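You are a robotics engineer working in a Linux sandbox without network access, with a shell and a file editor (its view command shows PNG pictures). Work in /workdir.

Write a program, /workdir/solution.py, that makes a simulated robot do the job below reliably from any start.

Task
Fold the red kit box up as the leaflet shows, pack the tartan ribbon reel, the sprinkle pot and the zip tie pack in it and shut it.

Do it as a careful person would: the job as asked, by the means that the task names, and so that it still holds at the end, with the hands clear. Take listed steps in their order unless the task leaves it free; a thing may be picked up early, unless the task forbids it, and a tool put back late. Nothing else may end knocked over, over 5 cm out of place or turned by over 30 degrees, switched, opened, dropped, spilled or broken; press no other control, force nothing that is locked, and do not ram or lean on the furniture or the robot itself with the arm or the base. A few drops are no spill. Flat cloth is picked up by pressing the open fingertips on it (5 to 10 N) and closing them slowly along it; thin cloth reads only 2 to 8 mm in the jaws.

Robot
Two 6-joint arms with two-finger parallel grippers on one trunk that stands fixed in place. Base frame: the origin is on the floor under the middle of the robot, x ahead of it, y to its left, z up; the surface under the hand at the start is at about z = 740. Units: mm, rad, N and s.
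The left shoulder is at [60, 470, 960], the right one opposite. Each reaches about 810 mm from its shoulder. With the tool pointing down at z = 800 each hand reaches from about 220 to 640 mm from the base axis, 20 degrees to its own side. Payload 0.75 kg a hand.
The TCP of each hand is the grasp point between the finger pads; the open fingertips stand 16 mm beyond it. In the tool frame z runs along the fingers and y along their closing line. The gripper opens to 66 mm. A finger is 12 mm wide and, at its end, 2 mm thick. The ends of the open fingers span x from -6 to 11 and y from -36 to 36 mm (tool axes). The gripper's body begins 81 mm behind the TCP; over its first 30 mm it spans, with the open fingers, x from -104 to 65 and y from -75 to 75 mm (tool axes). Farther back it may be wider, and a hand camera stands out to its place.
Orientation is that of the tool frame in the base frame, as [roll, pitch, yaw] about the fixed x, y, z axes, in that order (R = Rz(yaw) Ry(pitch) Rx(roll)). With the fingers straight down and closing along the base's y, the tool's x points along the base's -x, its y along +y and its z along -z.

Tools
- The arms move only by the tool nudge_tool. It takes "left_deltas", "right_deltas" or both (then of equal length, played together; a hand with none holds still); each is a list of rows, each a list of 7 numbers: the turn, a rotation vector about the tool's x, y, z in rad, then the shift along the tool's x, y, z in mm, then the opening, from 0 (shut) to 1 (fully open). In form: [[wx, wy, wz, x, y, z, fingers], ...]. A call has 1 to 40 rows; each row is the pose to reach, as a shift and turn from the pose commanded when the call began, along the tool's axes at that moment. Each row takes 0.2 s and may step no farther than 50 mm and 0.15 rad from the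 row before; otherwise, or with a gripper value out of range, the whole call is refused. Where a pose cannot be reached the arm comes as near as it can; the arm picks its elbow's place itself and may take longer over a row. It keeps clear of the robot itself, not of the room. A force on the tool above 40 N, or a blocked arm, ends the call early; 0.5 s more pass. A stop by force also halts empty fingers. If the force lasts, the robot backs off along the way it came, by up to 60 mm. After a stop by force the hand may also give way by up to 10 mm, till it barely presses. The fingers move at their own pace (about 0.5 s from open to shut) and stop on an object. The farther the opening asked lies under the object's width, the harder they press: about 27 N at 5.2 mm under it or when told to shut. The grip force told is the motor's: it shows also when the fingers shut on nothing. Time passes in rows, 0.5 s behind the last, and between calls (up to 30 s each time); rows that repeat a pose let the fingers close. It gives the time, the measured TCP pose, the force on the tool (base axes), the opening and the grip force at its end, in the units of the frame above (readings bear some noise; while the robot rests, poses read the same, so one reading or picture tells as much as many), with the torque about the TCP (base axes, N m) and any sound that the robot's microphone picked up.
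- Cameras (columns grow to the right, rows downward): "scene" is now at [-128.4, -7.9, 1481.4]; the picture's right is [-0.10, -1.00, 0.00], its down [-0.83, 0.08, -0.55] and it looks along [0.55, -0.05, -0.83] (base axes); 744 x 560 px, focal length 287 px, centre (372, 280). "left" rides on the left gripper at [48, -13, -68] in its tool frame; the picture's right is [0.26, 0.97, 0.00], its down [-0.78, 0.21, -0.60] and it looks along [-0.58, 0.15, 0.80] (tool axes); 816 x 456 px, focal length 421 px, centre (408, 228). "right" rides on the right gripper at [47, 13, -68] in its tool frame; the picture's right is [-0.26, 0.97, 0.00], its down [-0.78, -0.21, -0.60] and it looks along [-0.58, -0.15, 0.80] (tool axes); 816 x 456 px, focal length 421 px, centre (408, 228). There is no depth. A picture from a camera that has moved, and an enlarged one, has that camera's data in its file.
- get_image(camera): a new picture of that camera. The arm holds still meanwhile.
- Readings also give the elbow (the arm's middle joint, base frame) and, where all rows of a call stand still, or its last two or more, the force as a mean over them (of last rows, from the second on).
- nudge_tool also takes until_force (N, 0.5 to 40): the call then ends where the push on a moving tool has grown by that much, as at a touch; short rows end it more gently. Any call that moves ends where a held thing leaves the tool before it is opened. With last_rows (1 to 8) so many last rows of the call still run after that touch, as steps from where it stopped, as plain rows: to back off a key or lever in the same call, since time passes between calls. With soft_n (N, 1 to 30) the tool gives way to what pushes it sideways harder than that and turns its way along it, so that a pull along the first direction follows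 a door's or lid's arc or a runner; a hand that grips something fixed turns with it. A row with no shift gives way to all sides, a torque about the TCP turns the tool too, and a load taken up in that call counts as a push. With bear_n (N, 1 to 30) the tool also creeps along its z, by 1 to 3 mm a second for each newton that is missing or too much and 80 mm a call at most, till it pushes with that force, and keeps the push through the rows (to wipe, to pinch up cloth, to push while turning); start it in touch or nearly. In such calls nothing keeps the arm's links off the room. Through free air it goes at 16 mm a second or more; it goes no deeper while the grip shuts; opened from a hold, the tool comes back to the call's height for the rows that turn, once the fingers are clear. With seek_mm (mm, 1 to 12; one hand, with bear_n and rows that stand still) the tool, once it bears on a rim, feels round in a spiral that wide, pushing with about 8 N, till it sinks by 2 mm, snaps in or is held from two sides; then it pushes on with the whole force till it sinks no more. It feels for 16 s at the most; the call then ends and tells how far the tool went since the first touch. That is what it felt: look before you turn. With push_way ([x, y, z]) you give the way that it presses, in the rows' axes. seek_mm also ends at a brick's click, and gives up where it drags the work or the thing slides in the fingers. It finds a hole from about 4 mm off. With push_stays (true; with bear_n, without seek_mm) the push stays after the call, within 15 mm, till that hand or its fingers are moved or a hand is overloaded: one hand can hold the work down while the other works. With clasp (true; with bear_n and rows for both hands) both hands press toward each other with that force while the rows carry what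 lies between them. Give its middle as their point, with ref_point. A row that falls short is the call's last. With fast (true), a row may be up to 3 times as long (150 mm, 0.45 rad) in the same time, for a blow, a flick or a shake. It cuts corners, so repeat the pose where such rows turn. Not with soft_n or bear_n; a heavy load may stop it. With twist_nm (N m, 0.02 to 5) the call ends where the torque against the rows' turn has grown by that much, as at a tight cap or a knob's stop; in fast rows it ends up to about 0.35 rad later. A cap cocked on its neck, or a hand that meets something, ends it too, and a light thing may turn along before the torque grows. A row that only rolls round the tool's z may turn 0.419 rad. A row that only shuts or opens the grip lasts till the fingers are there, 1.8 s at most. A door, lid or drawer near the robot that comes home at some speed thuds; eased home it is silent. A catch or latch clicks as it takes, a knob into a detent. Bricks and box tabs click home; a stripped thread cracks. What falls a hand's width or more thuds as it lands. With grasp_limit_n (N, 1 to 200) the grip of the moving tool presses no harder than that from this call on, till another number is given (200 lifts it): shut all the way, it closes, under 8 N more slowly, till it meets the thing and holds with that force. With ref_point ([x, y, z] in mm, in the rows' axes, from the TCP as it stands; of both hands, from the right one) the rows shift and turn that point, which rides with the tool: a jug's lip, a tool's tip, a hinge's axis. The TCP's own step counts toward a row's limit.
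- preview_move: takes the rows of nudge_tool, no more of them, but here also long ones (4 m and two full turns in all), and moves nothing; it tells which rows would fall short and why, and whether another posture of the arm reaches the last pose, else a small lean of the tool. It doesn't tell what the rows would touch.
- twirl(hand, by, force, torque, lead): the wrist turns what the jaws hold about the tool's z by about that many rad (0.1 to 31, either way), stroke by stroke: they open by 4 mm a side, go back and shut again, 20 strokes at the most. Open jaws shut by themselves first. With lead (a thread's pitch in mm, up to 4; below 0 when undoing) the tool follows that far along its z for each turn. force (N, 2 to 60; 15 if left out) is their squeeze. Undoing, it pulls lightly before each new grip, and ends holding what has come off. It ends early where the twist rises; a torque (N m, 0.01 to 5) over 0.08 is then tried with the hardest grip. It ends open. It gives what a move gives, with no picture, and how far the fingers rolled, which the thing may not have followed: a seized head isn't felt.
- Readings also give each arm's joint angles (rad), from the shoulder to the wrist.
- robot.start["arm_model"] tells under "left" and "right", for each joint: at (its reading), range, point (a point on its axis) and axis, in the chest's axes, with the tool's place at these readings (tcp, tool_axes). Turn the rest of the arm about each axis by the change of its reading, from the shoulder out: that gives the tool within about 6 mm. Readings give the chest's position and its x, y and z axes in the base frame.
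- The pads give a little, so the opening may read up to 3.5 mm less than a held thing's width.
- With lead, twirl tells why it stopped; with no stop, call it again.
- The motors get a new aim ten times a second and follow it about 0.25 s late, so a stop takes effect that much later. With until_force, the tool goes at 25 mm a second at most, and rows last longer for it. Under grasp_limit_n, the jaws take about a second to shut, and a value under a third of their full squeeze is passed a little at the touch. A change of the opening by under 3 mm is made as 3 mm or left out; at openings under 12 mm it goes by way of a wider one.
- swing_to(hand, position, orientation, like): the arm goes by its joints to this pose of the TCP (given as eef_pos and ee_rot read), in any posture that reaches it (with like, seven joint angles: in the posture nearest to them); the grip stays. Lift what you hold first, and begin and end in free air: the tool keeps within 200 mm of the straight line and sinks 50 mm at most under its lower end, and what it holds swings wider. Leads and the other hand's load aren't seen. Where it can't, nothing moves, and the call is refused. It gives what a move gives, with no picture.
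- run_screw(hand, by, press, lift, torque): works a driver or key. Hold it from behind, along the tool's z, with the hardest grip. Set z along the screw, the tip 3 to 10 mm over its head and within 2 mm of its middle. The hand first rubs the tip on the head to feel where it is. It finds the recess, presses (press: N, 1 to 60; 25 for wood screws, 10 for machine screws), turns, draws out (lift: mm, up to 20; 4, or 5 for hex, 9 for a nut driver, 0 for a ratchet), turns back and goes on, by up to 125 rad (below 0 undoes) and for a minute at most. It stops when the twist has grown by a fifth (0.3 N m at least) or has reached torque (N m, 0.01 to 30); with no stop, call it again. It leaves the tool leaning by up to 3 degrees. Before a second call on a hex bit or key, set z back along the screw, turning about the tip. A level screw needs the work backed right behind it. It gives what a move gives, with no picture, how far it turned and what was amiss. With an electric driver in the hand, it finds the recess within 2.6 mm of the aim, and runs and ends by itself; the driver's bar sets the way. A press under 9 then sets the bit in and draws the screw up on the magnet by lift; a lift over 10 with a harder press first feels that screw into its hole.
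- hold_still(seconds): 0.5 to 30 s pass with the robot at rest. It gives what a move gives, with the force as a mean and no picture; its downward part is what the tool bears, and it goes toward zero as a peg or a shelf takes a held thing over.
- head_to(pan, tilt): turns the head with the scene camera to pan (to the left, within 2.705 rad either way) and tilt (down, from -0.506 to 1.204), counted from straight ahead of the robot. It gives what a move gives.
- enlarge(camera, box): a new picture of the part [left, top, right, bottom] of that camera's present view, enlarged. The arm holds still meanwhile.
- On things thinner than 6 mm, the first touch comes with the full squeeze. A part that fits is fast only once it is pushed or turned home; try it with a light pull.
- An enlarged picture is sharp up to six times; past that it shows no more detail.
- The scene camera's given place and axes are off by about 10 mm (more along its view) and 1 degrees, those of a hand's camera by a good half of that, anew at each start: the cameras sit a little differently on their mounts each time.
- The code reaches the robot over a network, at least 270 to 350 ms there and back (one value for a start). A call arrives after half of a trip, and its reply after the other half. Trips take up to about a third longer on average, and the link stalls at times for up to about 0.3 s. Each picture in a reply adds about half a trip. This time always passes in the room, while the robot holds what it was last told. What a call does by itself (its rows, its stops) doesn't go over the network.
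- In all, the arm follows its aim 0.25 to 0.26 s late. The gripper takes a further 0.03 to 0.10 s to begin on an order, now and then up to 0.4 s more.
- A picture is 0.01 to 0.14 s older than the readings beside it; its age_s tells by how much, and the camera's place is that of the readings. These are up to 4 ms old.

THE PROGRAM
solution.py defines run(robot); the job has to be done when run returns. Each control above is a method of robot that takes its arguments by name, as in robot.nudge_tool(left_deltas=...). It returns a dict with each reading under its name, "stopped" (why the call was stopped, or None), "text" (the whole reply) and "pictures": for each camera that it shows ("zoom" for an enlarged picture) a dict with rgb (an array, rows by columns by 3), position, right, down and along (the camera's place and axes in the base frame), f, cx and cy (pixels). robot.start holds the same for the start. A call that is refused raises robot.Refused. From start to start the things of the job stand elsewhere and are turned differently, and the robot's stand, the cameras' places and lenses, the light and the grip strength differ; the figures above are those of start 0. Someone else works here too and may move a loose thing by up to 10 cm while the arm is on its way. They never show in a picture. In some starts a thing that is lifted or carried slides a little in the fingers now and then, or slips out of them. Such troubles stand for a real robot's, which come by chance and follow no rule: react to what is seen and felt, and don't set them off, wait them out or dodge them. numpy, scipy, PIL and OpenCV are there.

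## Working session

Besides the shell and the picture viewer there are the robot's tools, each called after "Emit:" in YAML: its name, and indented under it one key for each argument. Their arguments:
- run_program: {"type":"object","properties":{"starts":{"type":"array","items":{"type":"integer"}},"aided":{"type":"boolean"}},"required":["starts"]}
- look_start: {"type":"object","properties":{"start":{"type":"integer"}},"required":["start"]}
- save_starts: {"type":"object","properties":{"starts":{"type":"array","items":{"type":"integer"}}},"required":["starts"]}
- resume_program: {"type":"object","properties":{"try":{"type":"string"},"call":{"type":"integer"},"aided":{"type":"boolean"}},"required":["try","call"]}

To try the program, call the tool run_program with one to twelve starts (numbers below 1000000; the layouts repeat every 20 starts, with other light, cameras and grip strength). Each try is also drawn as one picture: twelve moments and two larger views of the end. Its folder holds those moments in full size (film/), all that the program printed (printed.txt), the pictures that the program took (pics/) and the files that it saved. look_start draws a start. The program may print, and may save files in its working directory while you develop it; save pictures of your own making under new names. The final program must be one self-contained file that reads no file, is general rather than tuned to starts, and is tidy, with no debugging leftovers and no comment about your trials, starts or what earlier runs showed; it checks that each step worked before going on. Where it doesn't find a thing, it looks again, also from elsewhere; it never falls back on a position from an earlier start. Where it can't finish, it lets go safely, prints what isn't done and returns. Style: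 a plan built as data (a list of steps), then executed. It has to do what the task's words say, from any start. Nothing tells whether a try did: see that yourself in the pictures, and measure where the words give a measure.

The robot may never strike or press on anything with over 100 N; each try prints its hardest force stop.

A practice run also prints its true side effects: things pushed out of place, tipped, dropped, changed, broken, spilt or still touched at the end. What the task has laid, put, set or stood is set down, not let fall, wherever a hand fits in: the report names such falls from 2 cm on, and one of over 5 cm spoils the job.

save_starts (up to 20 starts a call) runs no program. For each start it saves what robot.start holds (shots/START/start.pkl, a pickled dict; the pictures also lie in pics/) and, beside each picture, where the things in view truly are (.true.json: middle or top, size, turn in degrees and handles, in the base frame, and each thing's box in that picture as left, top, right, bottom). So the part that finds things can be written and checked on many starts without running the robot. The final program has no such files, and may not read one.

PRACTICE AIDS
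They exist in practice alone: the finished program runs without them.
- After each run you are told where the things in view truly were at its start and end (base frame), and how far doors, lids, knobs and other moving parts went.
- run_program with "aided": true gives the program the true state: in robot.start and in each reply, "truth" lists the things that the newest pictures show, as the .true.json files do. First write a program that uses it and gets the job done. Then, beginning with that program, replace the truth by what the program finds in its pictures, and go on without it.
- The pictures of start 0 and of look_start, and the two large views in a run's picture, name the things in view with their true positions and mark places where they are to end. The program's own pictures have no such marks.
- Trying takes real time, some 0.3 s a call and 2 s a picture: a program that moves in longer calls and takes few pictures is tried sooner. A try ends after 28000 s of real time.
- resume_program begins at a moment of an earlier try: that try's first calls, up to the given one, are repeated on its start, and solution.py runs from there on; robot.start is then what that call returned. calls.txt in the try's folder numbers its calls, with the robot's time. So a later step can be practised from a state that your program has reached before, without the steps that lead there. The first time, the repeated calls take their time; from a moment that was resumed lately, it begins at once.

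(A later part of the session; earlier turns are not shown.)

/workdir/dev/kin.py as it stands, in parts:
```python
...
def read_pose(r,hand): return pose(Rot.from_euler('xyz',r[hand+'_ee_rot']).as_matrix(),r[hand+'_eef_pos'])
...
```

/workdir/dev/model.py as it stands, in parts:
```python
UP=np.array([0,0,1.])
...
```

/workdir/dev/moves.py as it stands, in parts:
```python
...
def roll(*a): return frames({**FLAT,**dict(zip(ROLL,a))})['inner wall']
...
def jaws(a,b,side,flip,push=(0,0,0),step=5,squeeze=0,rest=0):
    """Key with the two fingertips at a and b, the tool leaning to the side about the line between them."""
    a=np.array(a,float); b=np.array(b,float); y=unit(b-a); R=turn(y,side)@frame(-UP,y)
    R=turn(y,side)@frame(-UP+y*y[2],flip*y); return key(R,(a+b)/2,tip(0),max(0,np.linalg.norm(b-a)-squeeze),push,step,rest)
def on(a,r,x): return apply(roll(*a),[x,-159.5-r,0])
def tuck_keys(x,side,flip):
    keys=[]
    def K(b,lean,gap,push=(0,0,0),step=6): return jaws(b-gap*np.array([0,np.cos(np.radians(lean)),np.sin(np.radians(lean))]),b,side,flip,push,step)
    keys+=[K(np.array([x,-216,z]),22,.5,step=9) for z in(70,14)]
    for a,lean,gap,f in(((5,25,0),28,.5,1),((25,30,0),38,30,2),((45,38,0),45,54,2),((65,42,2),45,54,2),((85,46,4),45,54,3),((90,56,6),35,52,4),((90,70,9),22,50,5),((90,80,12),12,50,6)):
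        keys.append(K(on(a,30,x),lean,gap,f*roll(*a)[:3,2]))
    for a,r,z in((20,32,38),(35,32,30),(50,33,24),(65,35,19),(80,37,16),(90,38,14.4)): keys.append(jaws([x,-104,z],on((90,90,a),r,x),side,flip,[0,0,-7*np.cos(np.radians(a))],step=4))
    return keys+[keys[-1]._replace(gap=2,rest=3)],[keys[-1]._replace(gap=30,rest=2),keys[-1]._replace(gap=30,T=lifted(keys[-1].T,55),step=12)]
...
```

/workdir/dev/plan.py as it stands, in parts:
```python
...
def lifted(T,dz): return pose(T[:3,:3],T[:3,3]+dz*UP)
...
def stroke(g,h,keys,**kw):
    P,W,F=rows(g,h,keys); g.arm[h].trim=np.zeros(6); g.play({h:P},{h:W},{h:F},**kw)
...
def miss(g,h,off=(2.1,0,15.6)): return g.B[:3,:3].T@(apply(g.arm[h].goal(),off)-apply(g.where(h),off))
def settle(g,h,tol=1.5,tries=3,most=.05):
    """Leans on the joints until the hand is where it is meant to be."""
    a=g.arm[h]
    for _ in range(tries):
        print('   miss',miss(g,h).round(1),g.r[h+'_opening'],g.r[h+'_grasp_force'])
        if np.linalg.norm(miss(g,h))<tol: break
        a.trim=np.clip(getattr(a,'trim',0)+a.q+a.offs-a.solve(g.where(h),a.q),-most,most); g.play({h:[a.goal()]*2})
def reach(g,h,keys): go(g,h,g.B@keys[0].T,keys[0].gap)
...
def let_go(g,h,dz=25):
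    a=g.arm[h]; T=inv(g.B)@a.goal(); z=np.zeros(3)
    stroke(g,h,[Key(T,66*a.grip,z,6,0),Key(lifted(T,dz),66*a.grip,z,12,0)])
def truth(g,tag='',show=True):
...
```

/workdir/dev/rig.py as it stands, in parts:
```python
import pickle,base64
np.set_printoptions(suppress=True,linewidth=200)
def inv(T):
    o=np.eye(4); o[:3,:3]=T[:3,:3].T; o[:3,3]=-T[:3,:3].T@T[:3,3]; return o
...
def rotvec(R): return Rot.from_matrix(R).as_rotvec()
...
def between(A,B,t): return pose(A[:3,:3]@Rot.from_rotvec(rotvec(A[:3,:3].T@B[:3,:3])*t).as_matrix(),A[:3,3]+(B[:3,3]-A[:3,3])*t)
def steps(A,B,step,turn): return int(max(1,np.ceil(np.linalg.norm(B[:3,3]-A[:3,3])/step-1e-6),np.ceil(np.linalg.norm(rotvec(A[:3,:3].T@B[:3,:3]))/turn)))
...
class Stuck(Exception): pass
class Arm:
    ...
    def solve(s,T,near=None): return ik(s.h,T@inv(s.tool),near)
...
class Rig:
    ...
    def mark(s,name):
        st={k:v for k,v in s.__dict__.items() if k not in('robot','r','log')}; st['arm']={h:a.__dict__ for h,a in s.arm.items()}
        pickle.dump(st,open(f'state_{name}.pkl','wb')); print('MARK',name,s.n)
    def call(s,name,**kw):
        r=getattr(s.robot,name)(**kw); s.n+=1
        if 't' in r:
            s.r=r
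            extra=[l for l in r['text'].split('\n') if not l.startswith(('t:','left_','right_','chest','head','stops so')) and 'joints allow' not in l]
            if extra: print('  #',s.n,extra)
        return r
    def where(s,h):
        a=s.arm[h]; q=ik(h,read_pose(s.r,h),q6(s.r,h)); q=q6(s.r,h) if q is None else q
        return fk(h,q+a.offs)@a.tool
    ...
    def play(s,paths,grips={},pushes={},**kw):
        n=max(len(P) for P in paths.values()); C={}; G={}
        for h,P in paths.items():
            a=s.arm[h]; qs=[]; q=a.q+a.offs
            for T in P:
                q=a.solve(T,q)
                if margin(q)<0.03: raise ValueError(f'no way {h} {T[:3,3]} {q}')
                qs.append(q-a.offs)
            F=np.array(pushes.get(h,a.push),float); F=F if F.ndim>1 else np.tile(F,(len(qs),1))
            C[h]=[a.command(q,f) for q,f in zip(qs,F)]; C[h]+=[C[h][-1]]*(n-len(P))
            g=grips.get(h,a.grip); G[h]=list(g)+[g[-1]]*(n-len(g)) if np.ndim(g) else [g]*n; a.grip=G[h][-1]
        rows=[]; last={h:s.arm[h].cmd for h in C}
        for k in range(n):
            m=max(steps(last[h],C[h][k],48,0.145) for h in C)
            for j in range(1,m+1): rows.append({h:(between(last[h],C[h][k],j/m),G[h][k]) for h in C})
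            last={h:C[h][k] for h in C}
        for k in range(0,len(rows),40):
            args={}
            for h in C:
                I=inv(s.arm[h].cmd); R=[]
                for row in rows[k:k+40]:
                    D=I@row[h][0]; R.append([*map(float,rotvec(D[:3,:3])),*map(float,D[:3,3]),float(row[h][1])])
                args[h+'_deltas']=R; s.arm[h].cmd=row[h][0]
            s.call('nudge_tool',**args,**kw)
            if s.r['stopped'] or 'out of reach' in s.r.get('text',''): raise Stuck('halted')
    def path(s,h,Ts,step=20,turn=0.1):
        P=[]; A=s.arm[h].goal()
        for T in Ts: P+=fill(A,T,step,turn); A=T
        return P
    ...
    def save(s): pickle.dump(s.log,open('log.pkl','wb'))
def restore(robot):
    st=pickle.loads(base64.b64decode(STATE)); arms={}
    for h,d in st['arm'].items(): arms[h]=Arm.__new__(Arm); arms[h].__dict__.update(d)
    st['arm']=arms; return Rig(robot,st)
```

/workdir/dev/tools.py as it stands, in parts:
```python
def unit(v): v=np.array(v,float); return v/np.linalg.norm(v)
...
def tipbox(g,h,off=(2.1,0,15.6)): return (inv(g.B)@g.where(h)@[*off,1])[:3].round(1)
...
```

```bash
cd /workdir && cat dev/plan.py dev/moves.py dev/e12.py dev/e14.py mk.sh dev/off.py
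```

```text
from collections import namedtuple
from itertools import product
TABLE=740.0
Key=namedtuple('Key','T gap push step rest')
OTHER={'left':'right','right':'left'}
def key(R,p,off,gap,push=(0,0,0),step=6,rest=0):
    """Tool pose in the box frame that has the tool point off at p."""
    return Key(pose(R,np.array(p,float)-R@np.array(off,float)),gap,np.array(push,float),step,rest)
def tip(gap,side=0): return np.array([2.1,side*gap/2,15.6])
def shoulder(h): return np.array([60,-470*SIGN[h],960.])
def room_gap(g,h,T,w,skip=(),A=None):
    """Least distance of the hand from the platform, the things on the table and the raised panels."""
    P=apply(T,hand_points(h,w))
    d=[box_distance(P,(-400,-700,0),(176,700,833)).min(),P[24:,2].min()-TABLE]
    d+=[box_distance(apply(inv(F),P),lo,hi).min() for F,lo,hi in g.things.values()]
    Q=apply(inv(g.B),P)
    for name,F in frames(A or g.A).items():
        O=np.array(PANELS[name][3])
        if name not in skip and apply(F,np.c_[O,np.full(len(O),3)])[:,2].max()>8:
            d.append(box_distance(apply(inv(F),Q),[*O.min(0),0],[*O.max(0),3]).min())
    return min(d)
def strain(h,q):
    """How awkward a posture is; infinite where it is of no use."""
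    if q is None or margin(q)<0.1 or q[2]<0.5 or q[4]<0.25: return np.inf
    return (max(0,1.2-q[2])/0.35)**2+(max(0,0.55-q[4])/0.2)**2+(max(0,0.35-margin(q))/0.2)**2+(max(0,abs(q[3])-0.8)/0.6)**2
def rate(g,h,keys,skip=(),least=4):
    cost=0; spheres=[]; last=None; gap=np.inf
    for k in keys[::max(1,len(keys)//7)]+keys[-1:]:
        T=g.B@k.T; q=ik(h,T); cost=max(cost,strain(h,q))
        if cost==np.inf or(last is not None and np.abs(q-last)[[3,5]].max()>2): return np.inf,None
        gap=min(gap,room_gap(g,h,T,k.gap,skip))
        if gap<least: return np.inf,None
        spheres.append(arm_spheres(h,q,k.gap)); last=q
    return cost+(max(0,16-gap)/6)**2,np.concatenate(spheres)
def ranked(g,options,skip=(),least=4,count=40):
    out=[]
    for h,keys,cost,tag in options:
        c,S=rate(g,h,keys,skip,least)
        if c<np.inf: out.append((c+cost,h,keys,tag,S))
    return sorted(out,key=lambda o:o[0])[:count]
def apart(A,B):
    gap=sphere_gap(A,B); return np.inf if gap<6 else(max(0,35-gap)/12)**2
def best_pair(work,holds,extra=lambda w,h:0):
    best=(np.inf,None,None)
    for w,h in product(work,holds):
        c=w[0]+h[0]
        if w[1]!=h[1] and c<best[0]:
            c+=extra(w[3],h[3])
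            if c<best[0]: c+=apart(w[4],h[4])
            if c<best[0]: best=(c,w,h)
    if best[1] is None: raise Stuck('no posture for the two hands')
    print('  pair %.1f'%best[0],*['%s %.1f %s'%(o[1][0],o[0],short(o[3])) for o in best[1:]],'gap',round(sphere_gap(best[1][4],best[2][4])))
    return best[1],best[2]
def joint_path(h,qa,qb):
    n=int(max(np.abs(qa-qb).max()/0.11,steps(fk(h,qa),fk(h,qb),38,0.125)))+1
    return [fk(h,qa+(qb-qa)*k/n) for k in range(1,n+1)]
def lifted(T,dz): return pose(T[:3,:3],T[:3,3]+dz*UP)
def route(g,h,T,w):
    """A free way to T: up, across by the joints, down."""
    a=g.arm[h]; o=g.arm[OTHER[h]]; other=arm_spheres(o.h,o.q+o.offs,66*o.grip); G=a.goal()
    def free(P,room=14): return all(room_gap(g,h,X,w)>room and sphere_gap(arm_spheres(h,ik(h,X),w),other)>8 for X in P[:-1])
    for via in([],[SIDE[h]],[PARK[h]]):
        for z in(0,810,840,870,910,960,1020,1080):
            ends=[raised(G,max(z,G[2,3]))]+[raised(V,max(z,V[2,3])) for V in via]+[raised(T,max(z,T[2,3]))]; Q=[ik(h,E) for E in ends]
            if any(margin(q)<0.06 or q[2]<0.3 for q in Q) or(z==0 and min(G[2,3],T[2,3])<810): continue
            P=[X for qa,qb in zip(Q,Q[1:]) for X in joint_path(h,qa,qb)]
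            if free(P): return fill(G,ends[0],25,.1)+P+fill(ends[-1],T,22,.1)
    raise Stuck(f'no free way for the {h} hand')
SIDE={'left':pose(DOWN,[340,260,960]),'right':pose(DOWN,[340,-380,960])}
def go(g,h,T,gap,rest=0):
    a=g.arm[h]
    if np.abs(a.solve(T)-a.q-a.offs).max()<0.06: return stroke(g,h,[Key(inv(g.B)@T,gap,np.zeros(3),8,0)])
    P=route(g,h,T,max(gap,66*a.grip))+[T]*rest
    g.play({h:P},{h:[a.grip]*2+[gap/66]},{h:np.zeros(3)})
def rows(g,h,keys):
    a=g.arm[h]; P=[]; W=[]; F=[]; T=a.goal(); w=66*a.grip; f=a.push
    for k in keys:
        E=g.B@k.T; e=g.B[:3,:3]@k.push; n=max(steps(T,E,k.step,k.step/90),int(np.linalg.norm(e-f)/6+.99))
        for t in np.minimum(np.arange(1,n+1+k.rest)/n,1): P.append(between(T,E,t)); W.append((w+(k.gap-w)*t)/66); F.append(f+(e-f)*t)
        T,w,f=E,k.gap,e
    return P,W,F
def stroke(g,h,keys,**kw):
    P,W,F=rows(g,h,keys); g.arm[h].trim=np.zeros(6); g.play({h:P},{h:W},{h:F},**kw)
def together(g,K,**kw):
    R={h:rows(g,h,keys) for h,keys in K.items()}; n=max(len(r[0]) for r in R.values())
    R={h:[[v[int(np.ceil((k+1)*len(v)/n))-1] for k in range(n)] for v in r] for h,r in R.items()}
    g.play(*[{h:r[i] for h,r in R.items()} for i in range(3)],**kw)
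def miss(g,h,off=(2.1,0,15.6)): return g.B[:3,:3].T@(apply(g.arm[h].goal(),off)-apply(g.where(h),off))
def settle(g,h,tol=1.5,tries=3,most=.05):
    """Leans on the joints until the hand is where it is meant to be."""
    a=g.arm[h]
    for _ in range(tries):
        print('   miss',miss(g,h).round(1),g.r[h+'_opening'],g.r[h+'_grasp_force'])
        if np.linalg.norm(miss(g,h))<tol: break
        a.trim=np.clip(getattr(a,'trim',0)+a.q+a.offs-a.solve(g.where(h),a.q),-most,most); g.play({h:[a.goal()]*2})
def reach(g,h,keys): go(g,h,g.B@keys[0].T,keys[0].gap)
def leaning(lean,toward,flip):
    """Tool orientation leaning back toward a bearing in the box frame, closing across the lean."""
    d=np.array([np.cos(np.radians(toward)),np.sin(np.radians(toward)),0]); return frame(-d*tan(lean)-UP,flip*np.cross(UP,d))
def hold_keys(R,p,gap,force):
    low=(R@np.array([[-2.84,7.06],[0,0],[15.6,15.6]]))[2].argmin(); off=[(-2.84,7.06)[low],0,15.6]
    return [key(R,[*p,22],off,gap),key(R,[*p,4],off,gap),key(R,[*p,3],off,gap,(0,0,-force))]
def holds(g,hands,spots,force,gap=60,count=60):
    out=[]
    for h,p in product(hands,spots):
        d=(inv(g.B)@[*shoulder(h),1])[:2]-p; home=np.degrees(np.arctan2(d[1],d[0]))
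        out+=[(h,hold_keys(leaning(lean,home+swing,flip),p,gap,force),(lean/45)**2,(p,lean,swing,flip)) for lean,swing,flip in product((12,24,34,44),(-45,-20,0,25),(1,-1))]
    return ranked(g,out,count=count*len(spots))
def make_way(g,h,work):
    """Takes hand h off where it stands in the way of the other hand's work."""
    a=g.arm[h]
    if sphere_gap(arm_spheres(h,a.q+a.offs,66*a.grip),work[4])<30: go(g,h,SIDE[h],66*a.grip)
def press(g,hold):
    make_way(g,OTHER[hold[1]],hold)
    h,keys=hold[1:3]; reach(g,h,keys); stroke(g,h,keys[1:]); print('   held',g.r[h+'_wrist_force'])
def let_go(g,h,dz=25):
    a=g.arm[h]; T=inv(g.B)@a.goal(); z=np.zeros(3)
    stroke(g,h,[Key(T,66*a.grip,z,6,0),Key(lifted(T,dz),66*a.grip,z,12,0)])
def truth(g,tag='',show=True):
    g.zoom((g.B@[0,40,0,1])[:3],290,tag); T={t['name'][12:]:t for t in g.log[-1]['truth'] if t['name'].startswith('red kit box')}
    for n,t in T.items():
        if 'now' in t: g.A[n]=t['now']
    F=frames(g.A); X=np.array([apply(F[n],[*PANELS[n][1],1.5]) if 'wing' not in n and 'ear' not in n else None for n in T if n in FLAT and 'wing' not in n and 'ear' not in n]+[[0,0,1.5]]*('' in T))
    Y=np.array([T[n]['pivot'] for n in T if n in FLAT and 'wing' not in n and 'ear' not in n]+([T['']['centre']] if '' in T else []))
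    x=np.r_[g.B[:2,3],np.arctan2(g.B[1,0],g.B[0,0])]
    if len(X)>1: x=least_squares(lambda x:(apply(boxpose(x),X)-Y)[:,:2].ravel(),x).x; g.B=boxpose(x)
    if show: print(tag,x[:2].round(),round(np.degrees(x[2])%360,1),' '.join(''.join(w[0] for w in n.split())+('=' if n in T else '?')+str(round(a)) for n,a in g.A.items() if abs(a)>1.5))
def cheat_things(g,leaf,tray):
    g.things={'leaflet':(pose(rz(np.radians(leaf[2]-270))@ry(np.radians(20)),[leaf[0]-118,leaf[1],TABLE]),(0,-215,-5),(60,215,285)),
              'tray':(pose(rz(np.radians(tray[2])),[tray[0],tray[1],TABLE]),(-140,-80,0),(140,80,12)),
              'items':(pose(rz(np.radians(tray[2])),[tray[0],tray[1],TABLE]),(-118,-56,0),(118,56,31))}
def short(t): return '('+','.join(short(v) for v in t)+')' if isinstance(t,(tuple,list,np.ndarray)) else t if isinstance(t,str) else '%g'%round(float(t),1)
def corner(R):
    """The x of the fingertip's lower corner."""
    return -2.84 if R[2,0]>0.02 else 7.06 if R[2,0]<-0.02 else 2.1
def scooper(u,lean,flip,tilt=4.5):
    """Key maker for the finger whose inner face pushes an edge that points along u."""
    R=frame(-u*tan(tilt)-np.cross(UP,u)*tan(lean)-UP,flip*u)
    return lambda p,push=(0,0,0),step=6,gap=62,rest=0:key(R,[p[0],p[1],max(p[2],-1)],[corner(R),flip*gap/2,15.6],gap,push,step,rest)
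def crack_keys(K,c,u,L,force,top):
    """Lifts a flat panel's edge by friction until its crease keeps a little of the bend."""
    def at(a,step):
        e=np.cos(np.radians(a))*u+np.sin(np.radians(a))*UP; n=np.sin(np.radians(-a))*u+np.cos(np.radians(a))*UP
        return K(c+L*e-2.3*n,-force*(1-a/120)*e+min(1,a/13)*230/L*n,step)
    p=c+L*u-2.5*UP; high=p+7*u+(L*np.sin(np.radians(top))+4)*UP
    keys=[K(high),K(p+7*u,-3*UP,5,rest=1),K(p,-force/2*u-3*UP,2),K(p,-force*u-2*UP,2),at(1.5,.5)]+[at(a,L/22) for a in np.linspace(6,top,4)]
    return keys,[keys[-1]._replace(push=keys[-1].push/4),K(high,step=8)]
def crack(g,h,make,force):
    for attempt in range(4):
        keys,back=make(force+2*attempt); reach(g,h,keys); stroke(g,h,keys[1:]); felt=g.r[h+'_grasp_force']; print('   felt',felt,miss(g,h).round(1),end=' '); stroke(g,h,back); truth(g,'cracked')
        if felt>0.8: return
    raise Stuck('the edge slips off the finger')
def behind(F,p,u,depth):
    """Fingertip place and push that hold a panel (pose F, edge point p, flat direction u) from its outer side."""
    e=F[:3,:3]@u; n=F[:3,2]; steep=e@u<0.1
    return apply(F,p)-depth*(e if steep else UP+0.1*u),n if steep else -u
def side_keys(name,y,lean,flip,later,force=18,now=0,top=147):
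    s=1 if name=='right' else -1; u=np.array([s,0,0.]); K=scooper(u,s*lean,flip)
    at=lambda a:behind(frames({**FLAT,name+' side':a})[name+' side'],[s*146.6,later,0],u,11)
    keys=[K([s*153.6,later,30]),K([s*153.6,later,-1],-2*UP,5,rest=1),K([s*146.6,later,-1],-8*u-UP,3)] if now<25 else[K(at(now)[0]+10*u+z*UP,gap=44) for z in(36,0)]
    for a,push in((20,9),(30,8),(45,7),(60,6),(75,6),(90,6),(105,7),(120,8),(135,8),(top,9)):
        p,n=at(a); keys+=[K(p,push*n,5,62-a/6)]*(a>now)
    return *crack_keys(K,np.array([s*96.4,y,1.5]),u,50.2,force,32),keys,[K(at(a)[0],step=10,gap=40) for a in(125,100,78)]+[K([s*116,later,66],step=10,gap=40)]
def fold_side(g,name):
    s=1 if name=='right' else -1; skip=[name+n for n in(' side',' front ear',' back ear')]; ys=(-80,-40,0,40,80)
    tags=[(h,(y,lean*SIGN[h],flip,np.clip(y+on*SIGN[h],-85,85))) for h,y,lean,flip,on in product(SIGN,ys,(0,4,8),(1,-1),(0,45))]
    work=[(h,sum(side_keys(name,*t),[]),(t[1]/3)**2+abs(t[3]-t[0])/60,t) for h,t in tags]
    w,hold=best_pair(ranked(g,work,skip,least=2,count=80),holds(g,SIGN,[(-s*x,y) for y in ys for x in(45,)],21),lambda w,h:((w[0]-h[0][1])/20)**2)
    press(g,hold); h=w[1]
    if g.A[name+' side']<3: crack(g,h,lambda force:side_keys(name,*w[3],force)[:2],18)
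    over,back=side_keys(name,*w[3],now=g.A[name+' side'])[2:]
    reach(g,h,over); stroke(g,h,over[1:]); settle(g,h,2,2); g.call('hold_still',seconds=12); truth(g,'  deep'); stroke(g,h,back); truth(g,name+' side'); let_go(g,hold[1])
def ear_keys(g,h,name,end,first,last,lean,flip,top=147):
    s=1 if name=='right' else -1; e=1 if end=='back' else -1; start=g.A[f'{name} {end} ear']
    way=lambda a:np.array([-s*np.sin(np.radians(a)),e*np.cos(np.radians(a)),0])
    home=unit(([s*96,e*98,0]-apply(inv(g.B),shoulder(h)))*[1,1,0])*tan(lean)
    def K(a,z=0,step=7,rest=0):
        yaw=np.interp(a,(10,120),(first,last)); off=np.radians(max(a,0)-yaw); slope=0.38 if flip*s*e*off>0 else 0.23
        n=way(max(a,0)+90); R=frame(home+n*max(0,0.14+slope*abs(np.sin(off))-home@n)-UP,-flip*way(yaw+90))
        return key(R,np.array([s*96.4,e*98.3,z+12])+42*way(a)-3*way(a+90),tip(58,flip),58,step=step,rest=rest)
    return [K(start-20,56),K(start-20)]+[K(a) for a in np.linspace(start,top,10)]+[K(top,rest=20),K(120),K(95),K(66),K(66,56,12)]
def bearing(g,h,p):
    d=(inv(g.B)@[*shoulder(h),1])[:2]-p; return np.degrees(np.arctan2(d[1],d[0]))
def fold_ear(g,name,end):
    skip=[name+' side',f'{name} {end} ear']; work=[]; e=1 if end=='back' else -1; s=1 if name=='right' else -1
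    work=[(h,ear_keys(g,h,name,end,*t),abs(t[1]-75)/30+(t[2]/25)**2,t) for h in SIGN for t in product((0,20),(60,75,88),(0,20,35),(1,-1))]
    w,hold=best_pair(ranked(g,work,skip),holds(g,SIGN,[(0,-e*y) for y in(0,50)]+[(-s*30,-e*50)],7))
    press(g,hold); reach(g,w[1],w[2]); stroke(g,w[1],w[2][1:-4]); truth(g,'  deep'); stroke(g,w[1],w[2][-4:]); truth(g,f'{name} {end} ear'); let_go(g,hold[1])
ROLL=('front wall','wall top','inner wall')
def roll(*a): return frames({**FLAT,**dict(zip(ROLL,a))})['inner wall']
def front_keys(x,lean,flip):
    u=np.array([0,-1.,0]); K=scooper(u,lean,flip); end=210.5 if 35<abs(x)<71 else 207.5
    keys=[K([x,-end-9,40]),K([x,-end-9,-1],-3*UP,6,rest=1),K([x,-end,-1],-8*u-2*UP,2)]
    for a,depth,force,step in(((3,1,1),1,9,2),((10,5,4),2,9,4),((22,14,8),4,7,6),((40,24,10),8,5,7),((56,30,10),12,4,7),((68,36,10),14,4,7)):
        p,n=behind(roll(*a),[x,-end,0],u,depth+end-207.5); keys.append(K(p,force*n+1.5*UP,step))
    back=[K(behind(roll(*a),[x,-end,0],u,14)[0],step=12) for a in((45,26,6),(26,20,2),(12,14,0))]
    return keys,back+[K([x,-end-12,50],step=12)]
def jaws(a,b,side,flip,push=(0,0,0),step=5,squeeze=0,rest=0):
    """Key with the two fingertips at a and b, the tool leaning to the side about the line between them."""
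    a=np.array(a,float); b=np.array(b,float); y=unit(b-a); R=turn(y,side)@frame(-UP,y)
    R=turn(y,side)@frame(-UP+y*y[2],flip*y); return key(R,(a+b)/2,tip(0),max(0,np.linalg.norm(b-a)-squeeze),push,step,rest)
def on(a,r,x): return apply(roll(*a),[x,-159.5-r,0])
def tuck_keys(x,side,flip):
    keys=[]
    def K(b,lean,gap,push=(0,0,0),step=6): return jaws(b-gap*np.array([0,np.cos(np.radians(lean)),np.sin(np.radians(lean))]),b,side,flip,push,step)
    keys+=[K(np.array([x,-216,z]),22,.5,step=9) for z in(70,14)]
    for a,lean,gap,f in(((5,25,0),28,.5,1),((25,30,0),38,30,2),((45,38,0),45,54,2),((65,42,2),45,54,2),((85,46,4),45,54,3),((90,56,6),35,52,4),((90,70,9),22,50,5),((90,80,12),12,50,6)):
        keys.append(K(on(a,30,x),lean,gap,f*roll(*a)[:3,2]))
    for a,r,z in((20,32,38),(35,32,30),(50,33,24),(65,35,19),(80,37,16),(90,38,14.4)): keys.append(jaws([x,-104,z],on((90,90,a),r,x),side,flip,[0,0,-7*np.cos(np.radians(a))],step=4))
    return keys+[keys[-1]._replace(gap=2,rest=3)],[keys[-1]._replace(gap=30,rest=2),keys[-1]._replace(gap=30,T=lifted(keys[-1].T,55),step=12)]
def fold_front(g):
    skip=list(ROLL)+[n for n in FLAT if 'front ear' in n]; xs=(-20,0,20,53,80)
    work=[('left',sum(front_keys(*t),[]),(t[1]/4)**2+(t[0]/60)**2,t) for t in product(xs,(0,4,8),(1,-1))]
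    w,hold=best_pair(ranked(g,work,skip),holds(g,['right'],[(x,y) for x in(0,20,45) for y in(30,65)],15),lambda w,h:((w[0]-h[0][0])/20)**2)
    press(g,hold); truth(g,'held'); K,back=front_keys(*w[3])
    for attempt in range(3):
        reach(g,'left',K)
        for a,b in((1,2),(2,3),(3,5),(5,9)): stroke(g,'left',K[a:b]); print('  ',b,miss(g,'left').round(1),g.r['left_grasp_force'],end='')
        stroke(g,'left',back); print(); truth(g,'front up')
        if g.A['front wall']+g.A['wall top']>20: break
    g.mark('up')
def tuck(g):
    skip=list(ROLL)+[n for n in FLAT if 'front ear' in n]
    t=ranked(g,[('left',sum(tuck_keys(*t),[]),(t[1]/20)**2+(t[0]/30)**2,t) for t in product((0,20),(0,-12,-24,12,24),(1,-1))],skip)[0]; print(t[0],t[3])
    K,out=tuck_keys(*t[3]); reach(g,'left',K)
    for a,b in((1,7),(7,9),(9,10),(10,11),(11,12),(12,13),(13,14),(14,15),(15,17)): stroke(g,'left',K[a:b]); print(b,miss(g,'left').round(1),g.r['left_opening'],g.r['left_grasp_force'],end=' '); truth(g,'')
    stroke(g,'left',out); truth(g,'tucked'); let_go(g,'right')
def drag(g,goal):
    D=inv(g.B)@goal; mid=[between(np.eye(4),D,t) for t in np.linspace(0,1,steps(np.eye(4),D,12,.04)+1)[1:]]; work={h:[] for h in SIGN}
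    for h,spots in(('left',[(x,-y) for x in(-60,0,60) for y in(70,130,180)]),('right',[(x,y) for x in(-60,0,60) for y in(70,130,230)])):
        for p in spots:
            if p[1]<-100 and g.A['front wall']>5 or p[1]>100 and g.A['back wall']>5: continue
            d=(inv(g.B)@[*shoulder(h),1])[:2]-p; home=np.degrees(np.arctan2(d[1],d[0]))
            for lean,swing,flip in product((6,20,35),(-45,0,45),(1,-1)):
                K=hold_keys(leaning(lean,home+swing,flip),p,0,11); K+=[K[-1]._replace(T=M@K[-1].T,step=30) for M in mid]
                work[h].append((h,K,(lean/30)**2-abs(p[1])/200,(p,lean,swing,flip)))
    pair=best_pair(ranked(g,work['left']),ranked(g,work['right'])); K={o[1]:o[2] for o in pair}
    for h in K: reach(g,h,K[h])
    together(g,{h:k[1:3] for h,k in K.items()}); together(g,{h:k[3:] for h,k in K.items()})
    together(g,{h:[k[-1]._replace(push=k[-1].push*f,rest=1) for f in(.5,0)]+[k[-1]._replace(T=lifted(k[-1].T,25),push=np.zeros(3),step=10)] for h,k in K.items()})
    g.B=goal; truth(g,'dragged')
def run(robot):
    g=restore(robot); g.A=dict(FLAT); cheat_things(g,(682,-47,269),(399,225,178))
    try:
        fold_side(g,'left'); drag(g,boxpose([388,-90,np.radians(180)])); fold_side(g,'right'); g.mark('sides')
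        for n,e in product(('left','right'),('front','back')): fold_ear(g,n,e)
        g.mark('ears'); fold_front(g); tuck(g); g.mark('front')
    except Stuck as e: print('STUCK',e)
    finally: g.save()
def run(robot):
    g=restore(robot)
    try: tuck(g); g.mark('front')
    except Stuck as e: print('STUCK',e)
    finally: g.save()
#!/bin/bash
# mk.sh main.py [state.pkl]
cd /workdir
( cat dev/kin.py dev/flat.py dev/rig.py dev/fing.py dev/cal.py dev/tools.py dev/model.py dev/plan.py dev/moves.py; if [ -n "$2" ]; then echo "STATE='$(base64 -w0 $2)'"; fi; cat $1 ) > solution.py
python3 -m py_compile solution.py
# usage: from off import *; g=load('runs/X/state_y.pkl')
import pickle,os,sys
os.chdir('/workdir')
src=''.join(open('dev/%s.py'%n).read() for n in 'kin flat rig fing cal tools model plan moves'.split())
exec(src)
class Fake:
    start=None
def load(p):
    st=pickle.load(open(p,'rb')); arms={}
    for h,d in st['arm'].items(): arms[h]=Arm.__new__(Arm); arms[h].__dict__.update(d)
    st['arm']=arms; return Rig(Fake(),st)
```

```bash
cd /workdir && tail -30 runs/049_start14/calls.txt | cut -c1-160; cat runs/049_start14/printed.txt | cut -c1-260; ls runs/049_start14 runs/049_start14/pics | head -50; cat dev/mont.py
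```

```text
163 543.2 s enlarge
164 544.6 s nudge_tool
165 547.1 s nudge_tool
166 548.9 s nudge_tool
167 551.6 s nudge_tool
168 556.6 s nudge_tool
169 560.3 s nudge_tool
170 560.6 s enlarge
171 568.0 s nudge_tool
172 575.5 s nudge_tool
173 575.8 s enlarge
174 578.2 s nudge_tool
175 578.5 s enlarge
176 580.2 s nudge_tool
177 580.5 s enlarge
178 582.6 s nudge_tool
179 583.0 s enlarge
180 584.6 s nudge_tool
181 584.9 s enlarge
182 586.4 s nudge_tool
183 586.7 s enlarge
184 588.1 s nudge_tool
185 588.5 s enlarge
186 590.5 s nudge_tool
187 590.8 s enlarge
188 593.4 s nudge_tool
189 593.8 s enlarge
190 597.0 s nudge_tool
191 597.4 s enlarge
192 599.6 s nudge_tool
1.3620588294145013 (0, 0, -1)
7 [-0.8  2.6  3.5] 54.1 0.1  [389. -94.] 180.5 fw=92 wt=28 iw=8 rs=84 rfe=106 rbe=87 ls=79 lfe=96 lbe=87
9 [ 0.5  4.3 -1.1] 50.2 0.1  [389. -94.] 180.4 fw=93 wt=55 iw=15 rs=84 rfe=131 rbe=87 ls=80 lfe=109 lbe=87
10 [ 0.8  4.5 -5.1] 49.8 0.0  [389. -94.] 180.3 fw=93 wt=64 iw=15 rs=83 rfe=121 rbe=87 ls=83 lfe=112 lbe=87
11 [  2.1   1.1 -12.5] 38.1 0.1  [389. -95.] 180.3 fw=92 wt=66 iw=22 rs=85 rfe=113 rbe=87 ls=85 lfe=112 lbe=87
12 [  2.2  -0.1 -18.6] 38.1 0.1  [389. -95.] 180.2 fw=92 wt=68 iw=22 rs=86 rfe=113 rbe=87 ls=86 lfe=112 lbe=87
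13 [  2.4  -4.4 -24.6] 33.8 6.2  [389. -95.] 180.2 fw=91 wt=71 iw=21 rs=87 rfe=112 rbe=87 ls=87 lfe=112 lbe=87
14 [  2.5  -7.3 -29.4] 32.6 22.2  [389. -95.] 180.2 fw=91 wt=63 iw=34 rs=87 rfe=112 rbe=87 ls=87 lfe=112 lbe=87
15 [  2.9  -8.  -32.3] 25.9 28.9  [389. -95.] 180.2 fw=91 wt=33 iw=80 rs=88 rfe=106 rbe=87 ls=88 lfe=106 lbe=87
17 [  3.3  -3.4 -15.8] 12.2 32.7  [389. -95.] 180.2 fw=90 wt=73 iw=97 rs=89 rfe=90 rbe=87 ls=88 lfe=91 lbe=87
tucked [389. -95.] 180.2 fw=57 wt=43 iw=58 rs=89 rfe=87 rbe=87 ls=86 lfe=86 lbe=87
MARK front 192
runs/049_start14:
calls.txt
film
film.png
log.pkl
pics
printed.txt
solution.py
state_front.pkl

runs/049_start14/pics:
215_zoom.json
215_zoom.png
218_zoom.json
218_zoom.png
220_zoom.json
220_zoom.png
222_zoom.json
222_zoom.png
225_zoom.json
225_zoom.png
227_zoom.json
227_zoom.png
229_zoom.json
229_zoom.png
231_zoom.json
231_zoom.png
233_zoom.json
233_zoom.png
235_zoom.json
235_zoom.png
237_zoom.json
237_zoom.png
import sys,pickle,numpy as np,cv2
def montage(ims,cols,w,out,labels=None):
    ims=[cv2.resize(i,(w,int(round(i.shape[0]*w/i.shape[1]))),interpolation=cv2.INTER_AREA) for i in ims]
    h=max(i.shape[0] for i in ims); rows=(len(ims)+cols-1)//cols
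    W=np.zeros((rows*h,cols*w,3),np.uint8)
    for k,i in enumerate(ims):
        y,x=(k//cols)*h,(k%cols)*w; W[y:y+i.shape[0],x:x+w]=i
        if labels: cv2.putText(W,str(labels[k]),(x+3,y+14),0,0.45,(255,255,0),1,cv2.LINE_AA)
    cv2.imwrite(out,W[:,:,::-1])
if __name__=='__main__':
    L=pickle.load(open(sys.argv[1]+'/log.pkl','rb')); idx=eval(sys.argv[2]) if sys.argv[2]!='all' else range(len(L))
    montage([L[i]['pic']['rgb'] for i in idx],int(sys.argv[3]),int(sys.argv[4]),'pics/m.png',[f"{i} {L[i]['tag']}" for i in idx])
```

View /workdir/start0/pics/000_scene.png

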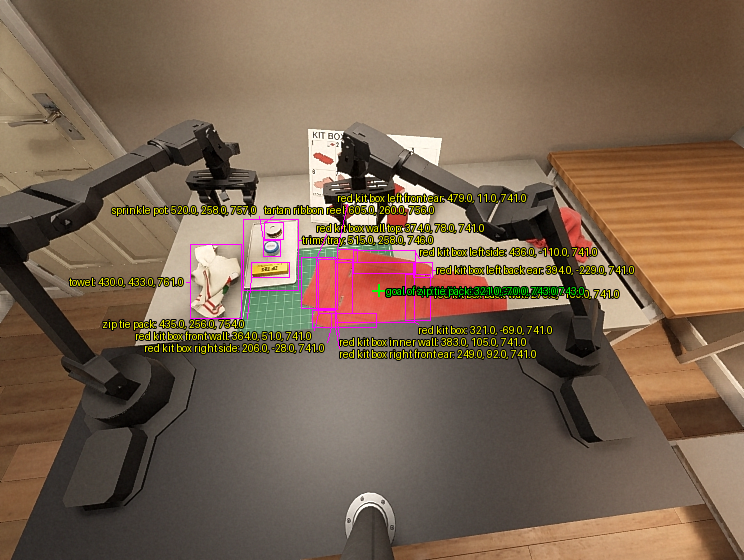

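```bash
cd /workdir && cat > dev/e15.py <<'E'
def tuck2(g):
    K,out=tuck_keys(0,0,-1); reach(g,'left',K)
    stroke(g,'left',K[1:17]); print(miss(g,'left').round(1),g.r['left_opening'],g.r['left_grasp_force'],end=' '); truth(g,''); g.mark('pinched')
    J=lambda z,gap,push=0,rest=0:jaws([0,-103.2,z],[0,-103.2+gap,z],0,-1,[0,0,-push],4,0,rest)
    for z in(9,9):
        stroke(g,'left',[J(z+6,22,0,2),J(z,22,2,2)]); settle(g,'left',2,2); print(tipbox(g,'left'),end=' '); truth(g,'open')
        stroke(g,'left',[J(z,10,2)._replace(gap=0,rest=5)]); print(tipbox(g,'left'),g.r['left_opening'],g.r['left_grasp_force'],end=' '); truth(g,'shut')
    g.mark('again')
    stroke(g,'left',out); truth(g,'tucked'); let_go(g,'right')
def run(robot):
    g=restore(robot)
    try: tuck2(g); g.mark('front')
    except Stuck as e: print('STUCK',e)
    finally: g.save()
E
./mk.sh dev/e15.py runs/048_start14/state_up.pkl
```

```text
(no output)
```

Emit:
resume_program:
  try: "048_start14"
  call: 170
  aided: true

```text
start 14: the program ran to its end; ended at 580 s after 3 calls; force stops 1, the hardest at 40 N; side effects: kit box is still touched; kit box front is still touched; kit box inner is still touched; picture: runs/050_start14/film.png
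truly, at the start (base frame, mm): red kit box middle [374.0, -83.0, 741.0], turned -180.0 degrees; tartan ribbon reel middle [309.0, 228.0, 756.0], turned -92.0 degrees; red kit box inside top [374.0, -85.0, 743.0], turned -180.0 degrees; sprinkle pot middle [394.0, 225.0, 757.0], turned -92.0 degrees; zip tie pack middle [479.0, 222.0, 754.0], turned -92.0 degrees; towel middle [480.0, 433.0, 761.0], its own corners [[614.0, 447.0, 742.0], [541.0, 495.0, 741.0], [345.0, 369.0, 763.0], [471.0, 448.0, 783.0]], 21% lying open; trims tray middle [399.0, 225.0, 746.0], turned -92.0 degrees; red kit box front wall middle [373.0, 44.0, 741.0], turned to -0.0 degrees (shut 90.0, open 0.0); red kit box right side middle [252.0, -84.0, 741.0], turned to 0.0 degrees (shut 90.0, open 0.0); red kit box wall top middle [373.0, 73.0, 741.0], turned to -0.0 degrees (shut 90.0, open 0.0); red kit box right front ear middle [251.0, 44.0, 741.0], turned to -0.0 degrees (shut 90.0, open 0.0); red kit box left side middle [496.0, -83.0, 741.0], turned to 0.0 degrees (shut 90.0, open 0.0); red kit box inner wall middle [373.0, 101.0, 741.0], turned to 0.0 degrees (shut 90.0, open 0.0); red kit box back wall middle [375.0, -211.0, 741.0], turned to -0.0 degrees (shut 90.0, open 0.0); red kit box left front ear middle [495.0, 45.0, 741.0], turned to -0.0 degrees (shut 90.0, open 0.0); red kit box right back ear middle [253.0, -211.0, 741.0], turned to 0.0 degrees (shut 90.0, open 0.0)
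truly, at the end (base frame, mm): red kit box middle [390.0, -95.0, 741.0], turned -180.0 degrees; tartan ribbon reel middle [309.0, 228.0, 756.0], turned -92.0 degrees; red kit box inside top [390.0, -97.0, 743.0], turned -180.0 degrees; sprinkle pot middle [394.0, 225.0, 757.0], turned -92.0 degrees; zip tie pack middle [479.0, 222.0, 754.0], turned -92.0 degrees; red kit box wall top middle [389.0, 2.0, 794.0], turned to 54.5 degrees (shut 90.0, open 0.0); red kit box inner wall middle [390.0, -26.0, 795.0], turned to 36.0 degrees (shut 90.0, open 0.0); red kit box front wall middle [389.0, 6.0, 767.0], turned to 91.6 degrees (shut 90.0, open 0.0); red kit box right back ear middle [319.0, -195.0, 770.0], turned to 86.8 degrees (shut 90.0, open 0.0); red kit box back wall middle [390.0, -222.0, 741.0], turned to 0.0 degrees (shut 90.0, open 0.0); red kit box left front ear middle [461.0, -4.0, 770.0], turned to 104.4 degrees (shut 90.0, open 0.0); red kit box right front ear middle [318.0, -4.0, 770.0], turned to 105.0 degrees (shut 90.0, open 0.0); red kit box left back ear middle [461.0, -195.0, 770.0], turned to 86.9 degrees (shut 90.0, open 0.0); red kit box right side middle [290.0, -95.0, 767.0], turned to 83.9 degrees (shut 90.0, open 0.0); red kit box left side middle [489.0, -95.0, 767.0], turned to 83.7 degrees (shut 90.0, open 0.0); red kit box lid middle [390.0, -344.0, 742.0], turned to -0.0 degrees (shut 90.0, open 0.0)
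truly, parts that move: red kit box front wall turns from 90 (shut) to 0 (open) degrees: -0 at the start, -0 to 93.2 on the way, 91.6 at the end; red kit box right side turns from 90 (shut) to 0 (open) degrees: 0 at the start, 0 to 84.9 on the way, 83.9 at the end; red kit box wall top turns from 90 (shut) to 0 (open) degrees: -0 at the start, -0 to 54.5 on the way, 54.5 at the end; red kit box right front ear turns from 90 (shut) to 0 (open) degrees: -0 at the start, -0 to 131.3 on the way, 105 at the end; red kit box left side turns from 90 (shut) to 0 (open) degrees: 0 at the start, 0 to 83.7 on the way, 83.7 at the end; red kit box inner wall turns from 90 (shut) to 0 (open) degrees: 0 at the start, 0 to 42.7 on the way, 36 at the end; red kit box back wall turns from 90 (shut) to 0 (open) degrees: -0 at the start, -0 to -0 on the way, 0 at the end; red kit box left front ear turns from 90 (shut) to 0 (open) degrees: -0 at the start, -0 to 109.2 on the way, 104.4 at the end
  # 173 ['stopped in row 14 (left hand): the force on the tool passed its limit at 40 N (the readings are from after the stop); the commanded pose is now the measured one']
STUCK halted
```

```bash
cd /workdir
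cat > dev/e15.py <<'E'
def tuck_keys(x,side,flip):
    keys=[]
    def K(b,lean,gap,push=(0,0,0),step=6): return jaws(b-gap*np.array([0,np.cos(np.radians(lean)),np.sin(np.radians(lean))]),b,side,flip,push,step)
    keys+=[K(np.array([x,-216,z]),22,.5,step=9) for z in(70,14)]
    for a,r,lean,gap,f in(((5,25,0),30,28,.5,1),((25,30,0),30,38,30,2),((45,38,0),32,45,54,2),((65,42,2),36,45,54,2),((83,46,4),38,45,54,2),((86,56,8),35,35,52,3),((84,64,16),32,22,54,4),((83,70,28),32,12,56,6)):
        keys.append(K(on(a,r,x),lean,gap,f*unit(roll(*a)[:3,2]-UP)))
    for a,r,z in((25,34,34),(40,35,28),(55,36,22),(68,38,16),(80,40,12),(90,42,10)): keys.append(jaws([x,-106,z],on((88,88,a),r,x),side,flip,[0,0,-7*np.cos(np.radians(a))],step=4))
    return keys+[keys[-1]._replace(gap=0,rest=5)],[keys[-1]._replace(gap=30,rest=2),keys[-1]._replace(gap=30,T=lifted(keys[-1].T,55),step=12)]
def tuck2(g):
    K,out=tuck_keys(0,0,-1); reach(g,'left',K)
    for a,b in((1,7),(7,8),(8,9),(9,10),(10,11),(11,12),(12,13),(13,14),(14,16),(16,17)): stroke(g,'left',K[a:b]); print(b,miss(g,'left').round(1),g.r['left_opening'],g.r['left_grasp_force'],end=' '); truth(g,'')
    g.mark('pinched')
    stroke(g,'left',out); truth(g,'tucked'); let_go(g,'right')
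def run(robot):
    g=restore(robot)
    try: tuck2(g); g.mark('front')
    except Stuck as e: print('STUCK',e)
    finally: g.save()
E
./mk.sh dev/e15.py runs/048_start14/state_up.pkl
```

```text
(no output)
```

Emit:
resume_program:
  try: "048_start14"
  call: 170
  aided: true

```text
start 14: the program ran to its end; ended at 590 s after 16 calls; force stops 0; side effects: kit box is still touched; kit box front is still touched; kit box inner is still touched; picture: runs/051_start14/film.png
truly, at the start (base frame, mm): red kit box middle [374.0, -83.0, 741.0], turned -180.0 degrees; tartan ribbon reel middle [309.0, 228.0, 756.0], turned -92.0 degrees; red kit box inside top [374.0, -85.0, 743.0], turned -180.0 degrees; sprinkle pot middle [394.0, 225.0, 757.0], turned -92.0 degrees; zip tie pack middle [479.0, 222.0, 754.0], turned -92.0 degrees; towel middle [480.0, 433.0, 761.0], its own corners [[614.0, 447.0, 742.0], [541.0, 495.0, 741.0], [345.0, 369.0, 763.0], [471.0, 448.0, 783.0]], 21% lying open; trims tray middle [399.0, 225.0, 746.0], turned -92.0 degrees; red kit box front wall middle [373.0, 44.0, 741.0], turned to -0.0 degrees (shut 90.0, open 0.0); red kit box right side middle [252.0, -84.0, 741.0], turned to 0.0 degrees (shut 90.0, open 0.0); red kit box wall top middle [373.0, 73.0, 741.0], turned to -0.0 degrees (shut 90.0, open 0.0); red kit box right front ear middle [251.0, 44.0, 741.0], turned to -0.0 degrees (shut 90.0, open 0.0); red kit box left side middle [496.0, -83.0, 741.0], turned to 0.0 degrees (shut 90.0, open 0.0); red kit box inner wall middle [373.0, 101.0, 741.0], turned to 0.0 degrees (shut 90.0, open 0.0); red kit box back wall middle [375.0, -211.0, 741.0], turned to -0.0 degrees (shut 90.0, open 0.0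); red kit box left front ear middle [495.0, 45.0, 741.0], turned to -0.0 degrees (shut 90.0, open 0.0); red kit box right back ear middle [253.0, -211.0, 741.0], turned to 0.0 degrees (shut 90.0, open 0.0)
truly, at the end (base frame, mm): red kit box middle [389.0, -94.0, 741.0], turned -180.0 degrees; tartan ribbon reel middle [309.0, 228.0, 756.0], turned -92.0 degrees; red kit box inside top [389.0, -96.0, 743.0], turned -180.0 degrees; sprinkle pot middle [394.0, 225.0, 757.0], turned -92.0 degrees; zip tie pack middle [479.0, 222.0, 754.0], turned -92.0 degrees; red kit box wall top middle [388.0, 4.0, 792.0], turned to 97.2 degrees (shut 90.0, open 0.0); red kit box inner wall middle [388.0, -14.0, 772.0], turned to 46.3 degrees (shut 90.0, open 0.0); red kit box front wall middle [388.0, 8.0, 767.0], turned to 89.7 degrees (shut 90.0, open 0.0); red kit box right back ear middle [322.0, -194.0, 767.0], turned to 86.8 degrees (shut 90.0, open 0.0); red kit box back wall middle [390.0, -221.0, 742.0], turned to 0.0 degrees (shut 90.0, open 0.0); red kit box right front ear middle [321.0, 4.0, 767.0], turned to 89.6 degrees (shut 90.0, open 0.0); red kit box left back ear middle [457.0, -193.0, 767.0], turned to 86.9 degrees (shut 90.0, open 0.0); red kit box right side middle [292.0, -95.0, 767.0], turned to 90.2 degrees (shut 90.0, open 0.0); red kit box left side middle [485.0, -93.0, 767.0], turned to 90.1 degrees (shut 90.0, open 0.0); red kit box lid middle [390.0, -343.0, 742.0], turned to -0.0 degrees (shut 90.0, open 0.0); red kit box right lid wing middle [278.0, -347.0, 742.0], turned to 0.0 degrees (shut 90.0, open 0.0)
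truly, parts that move: red kit box front wall turns from 90 (shut) to 0 (open) degrees: -0 at the start, -0 to 91.8 on the way, 89.7 at the end; red kit box right side turns from 90 (shut) to 0 (open) degrees: 0 at the start, 0 to 90.2 on the way, 90.2 at the end; red kit box wall top turns from 90 (shut) to 0 (open) degrees: -0 at the start, -0 to 97.8 on the way, 97.2 at the end; red kit box right front ear turns from 90 (shut) to 0 (open) degrees: -0 at the start, -0 to 110.4 on the way, 89.6 at the end; red kit box left side turns from 90 (shut) to 0 (open) degrees: 0 at the start, 0 to 90.1 on the way, 90.1 at the end; red kit box inner wall turns from 90 (shut) to 0 (open) degrees: 0 at the start, 0 to 46.6 on the way, 46.3 at the end; red kit box back wall turns from 90 (shut) to 0 (open) degrees: -0 at the start, -0 to -0 on the way, 0 at the end; red kit box left front ear turns from 90 (shut) to 0 (open) degrees: -0 at the start, -0 to 98.8 on the way, 89.6 at the end
7 [0.6 3.9 4.5] 54.1 0.1  [389. -94.] 180.5 fw=91 wt=25 iw=7 rs=85 rfe=101 rbe=87 ls=79 lfe=95 lbe=87
8 [1.1 2.8 0.5] 50.9 0.1  [389. -94.] 180.4 fw=92 wt=38 iw=13 rs=84 rfe=109 rbe=87 ls=79 lfe=98 lbe=87
9 [ 1.4 -0.7 -3.9] 54.1 0.4  [389. -94.] 180.4 fw=92 wt=40 iw=22 rs=84 rfe=110 rbe=87 ls=79 lfe=99 lbe=87
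10 [ 1.1 -1.6 -2.6] 54.6 1.4  [389. -94.] 180.4 fw=88 wt=64 iw=23 rs=85 rfe=93 rbe=87 ls=84 lfe=98 lbe=87
11 [0.9 2.8 2.6] 42.6 0.0  [389. -94.] 180.4 fw=91 wt=94 iw=22 rs=90 rfe=93 rbe=87 ls=90 lfe=93 lbe=87
12 [ 0.6  0.6 -1. ] 39.8 1.0  [389. -94.] 180.4 fw=90 wt=98 iw=26 rs=90 rfe=91 rbe=87 ls=90 lfe=91 lbe=87
13 [-0.  -2.7 -4.3] 33.8 0.9  [389. -94.] 180.4 fw=90 wt=98 iw=34 rs=90 rfe=90 rbe=87 ls=90 lfe=90 lbe=87
  # 186 ['stopped in row 2 (left hand): the held thing left the tool; the commanded pose is now the measured one']
STUCK halted
```

```bash
cd /workdir && python3 - <<'E'
s=open('dev/rig.py').read()
a=s.index("        rows=[]; last="); b=s.index("    def path(s")
s=s[:a]+'''        todo=[{h:(C[h][k],G[h][k]) for h in C} for k in range(n)]; stops=0
        while todo:
            last={h:s.arm[h].cmd for h in C}; args={h+'_deltas':[] for h in C}; sent=[]
            while todo and len(sent)<40:
                m=max(steps(last[h],todo[0][h][0],48,0.145) for h in C)
                row=todo.pop(0) if m==1 else {h:(between(last[h],T,1/m),w) for h,(T,w) in todo[0].items()}; sent.append(row)
                for h,(T,w) in row.items():
                    D=inv(s.arm[h].cmd)@T; last[h]=T; args[h+'_deltas'].append([*map(float,rotvec(D[:3,:3])),*map(float,D[:3,3]),float(w)])
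            r=s.call('nudge_tool',**args,**kw)
            for h in C: s.arm[h].cmd=read_pose(r,h) if 'is now the measured one' in r['text'] else last[h]
            if r['stopped'] and 'left the tool' in r['text'] and stops<6:
                stops+=1; todo=sent[int(re.search(r'in row (\\d+)',r['text']).group(1))-1:]+todo
            elif r['stopped'] or 'out of reach' in r['text']:
                for h in C: a=s.arm[h]; a.q=a.solve(s.where(h),a.q)-a.offs; a.push=np.zeros(3)
                raise Stuck('halted')
'''+s[b:]
s=s.replace("import pickle,base64","import pickle,base64,re")
open('dev/rig.py','w').write(s)
s=open('dev/e15.py').read()
s=s.replace("(1,7),(7,8),(8,9),(9,10),(10,11),(11,12),(12,13),(13,14),(14,16),(16,17)","(1,7),(7,8),(8,9),(9,10),(10,11),(11,12),(12,13),(13,14),(14,16),(16,17)").replace("g.r['left_grasp_force'],end","g.r['left_grasp_force'],g.r['right_wrist_force'],end").replace("let_go(g,'right')","let_go(g,'right'); print(miss(g,'left'),miss(g,'right'))")
open('dev/e15.py','w').write(s)
E
./mk.sh dev/e15.py runs/048_start14/state_up.pkl
```

```text
(no output)
```

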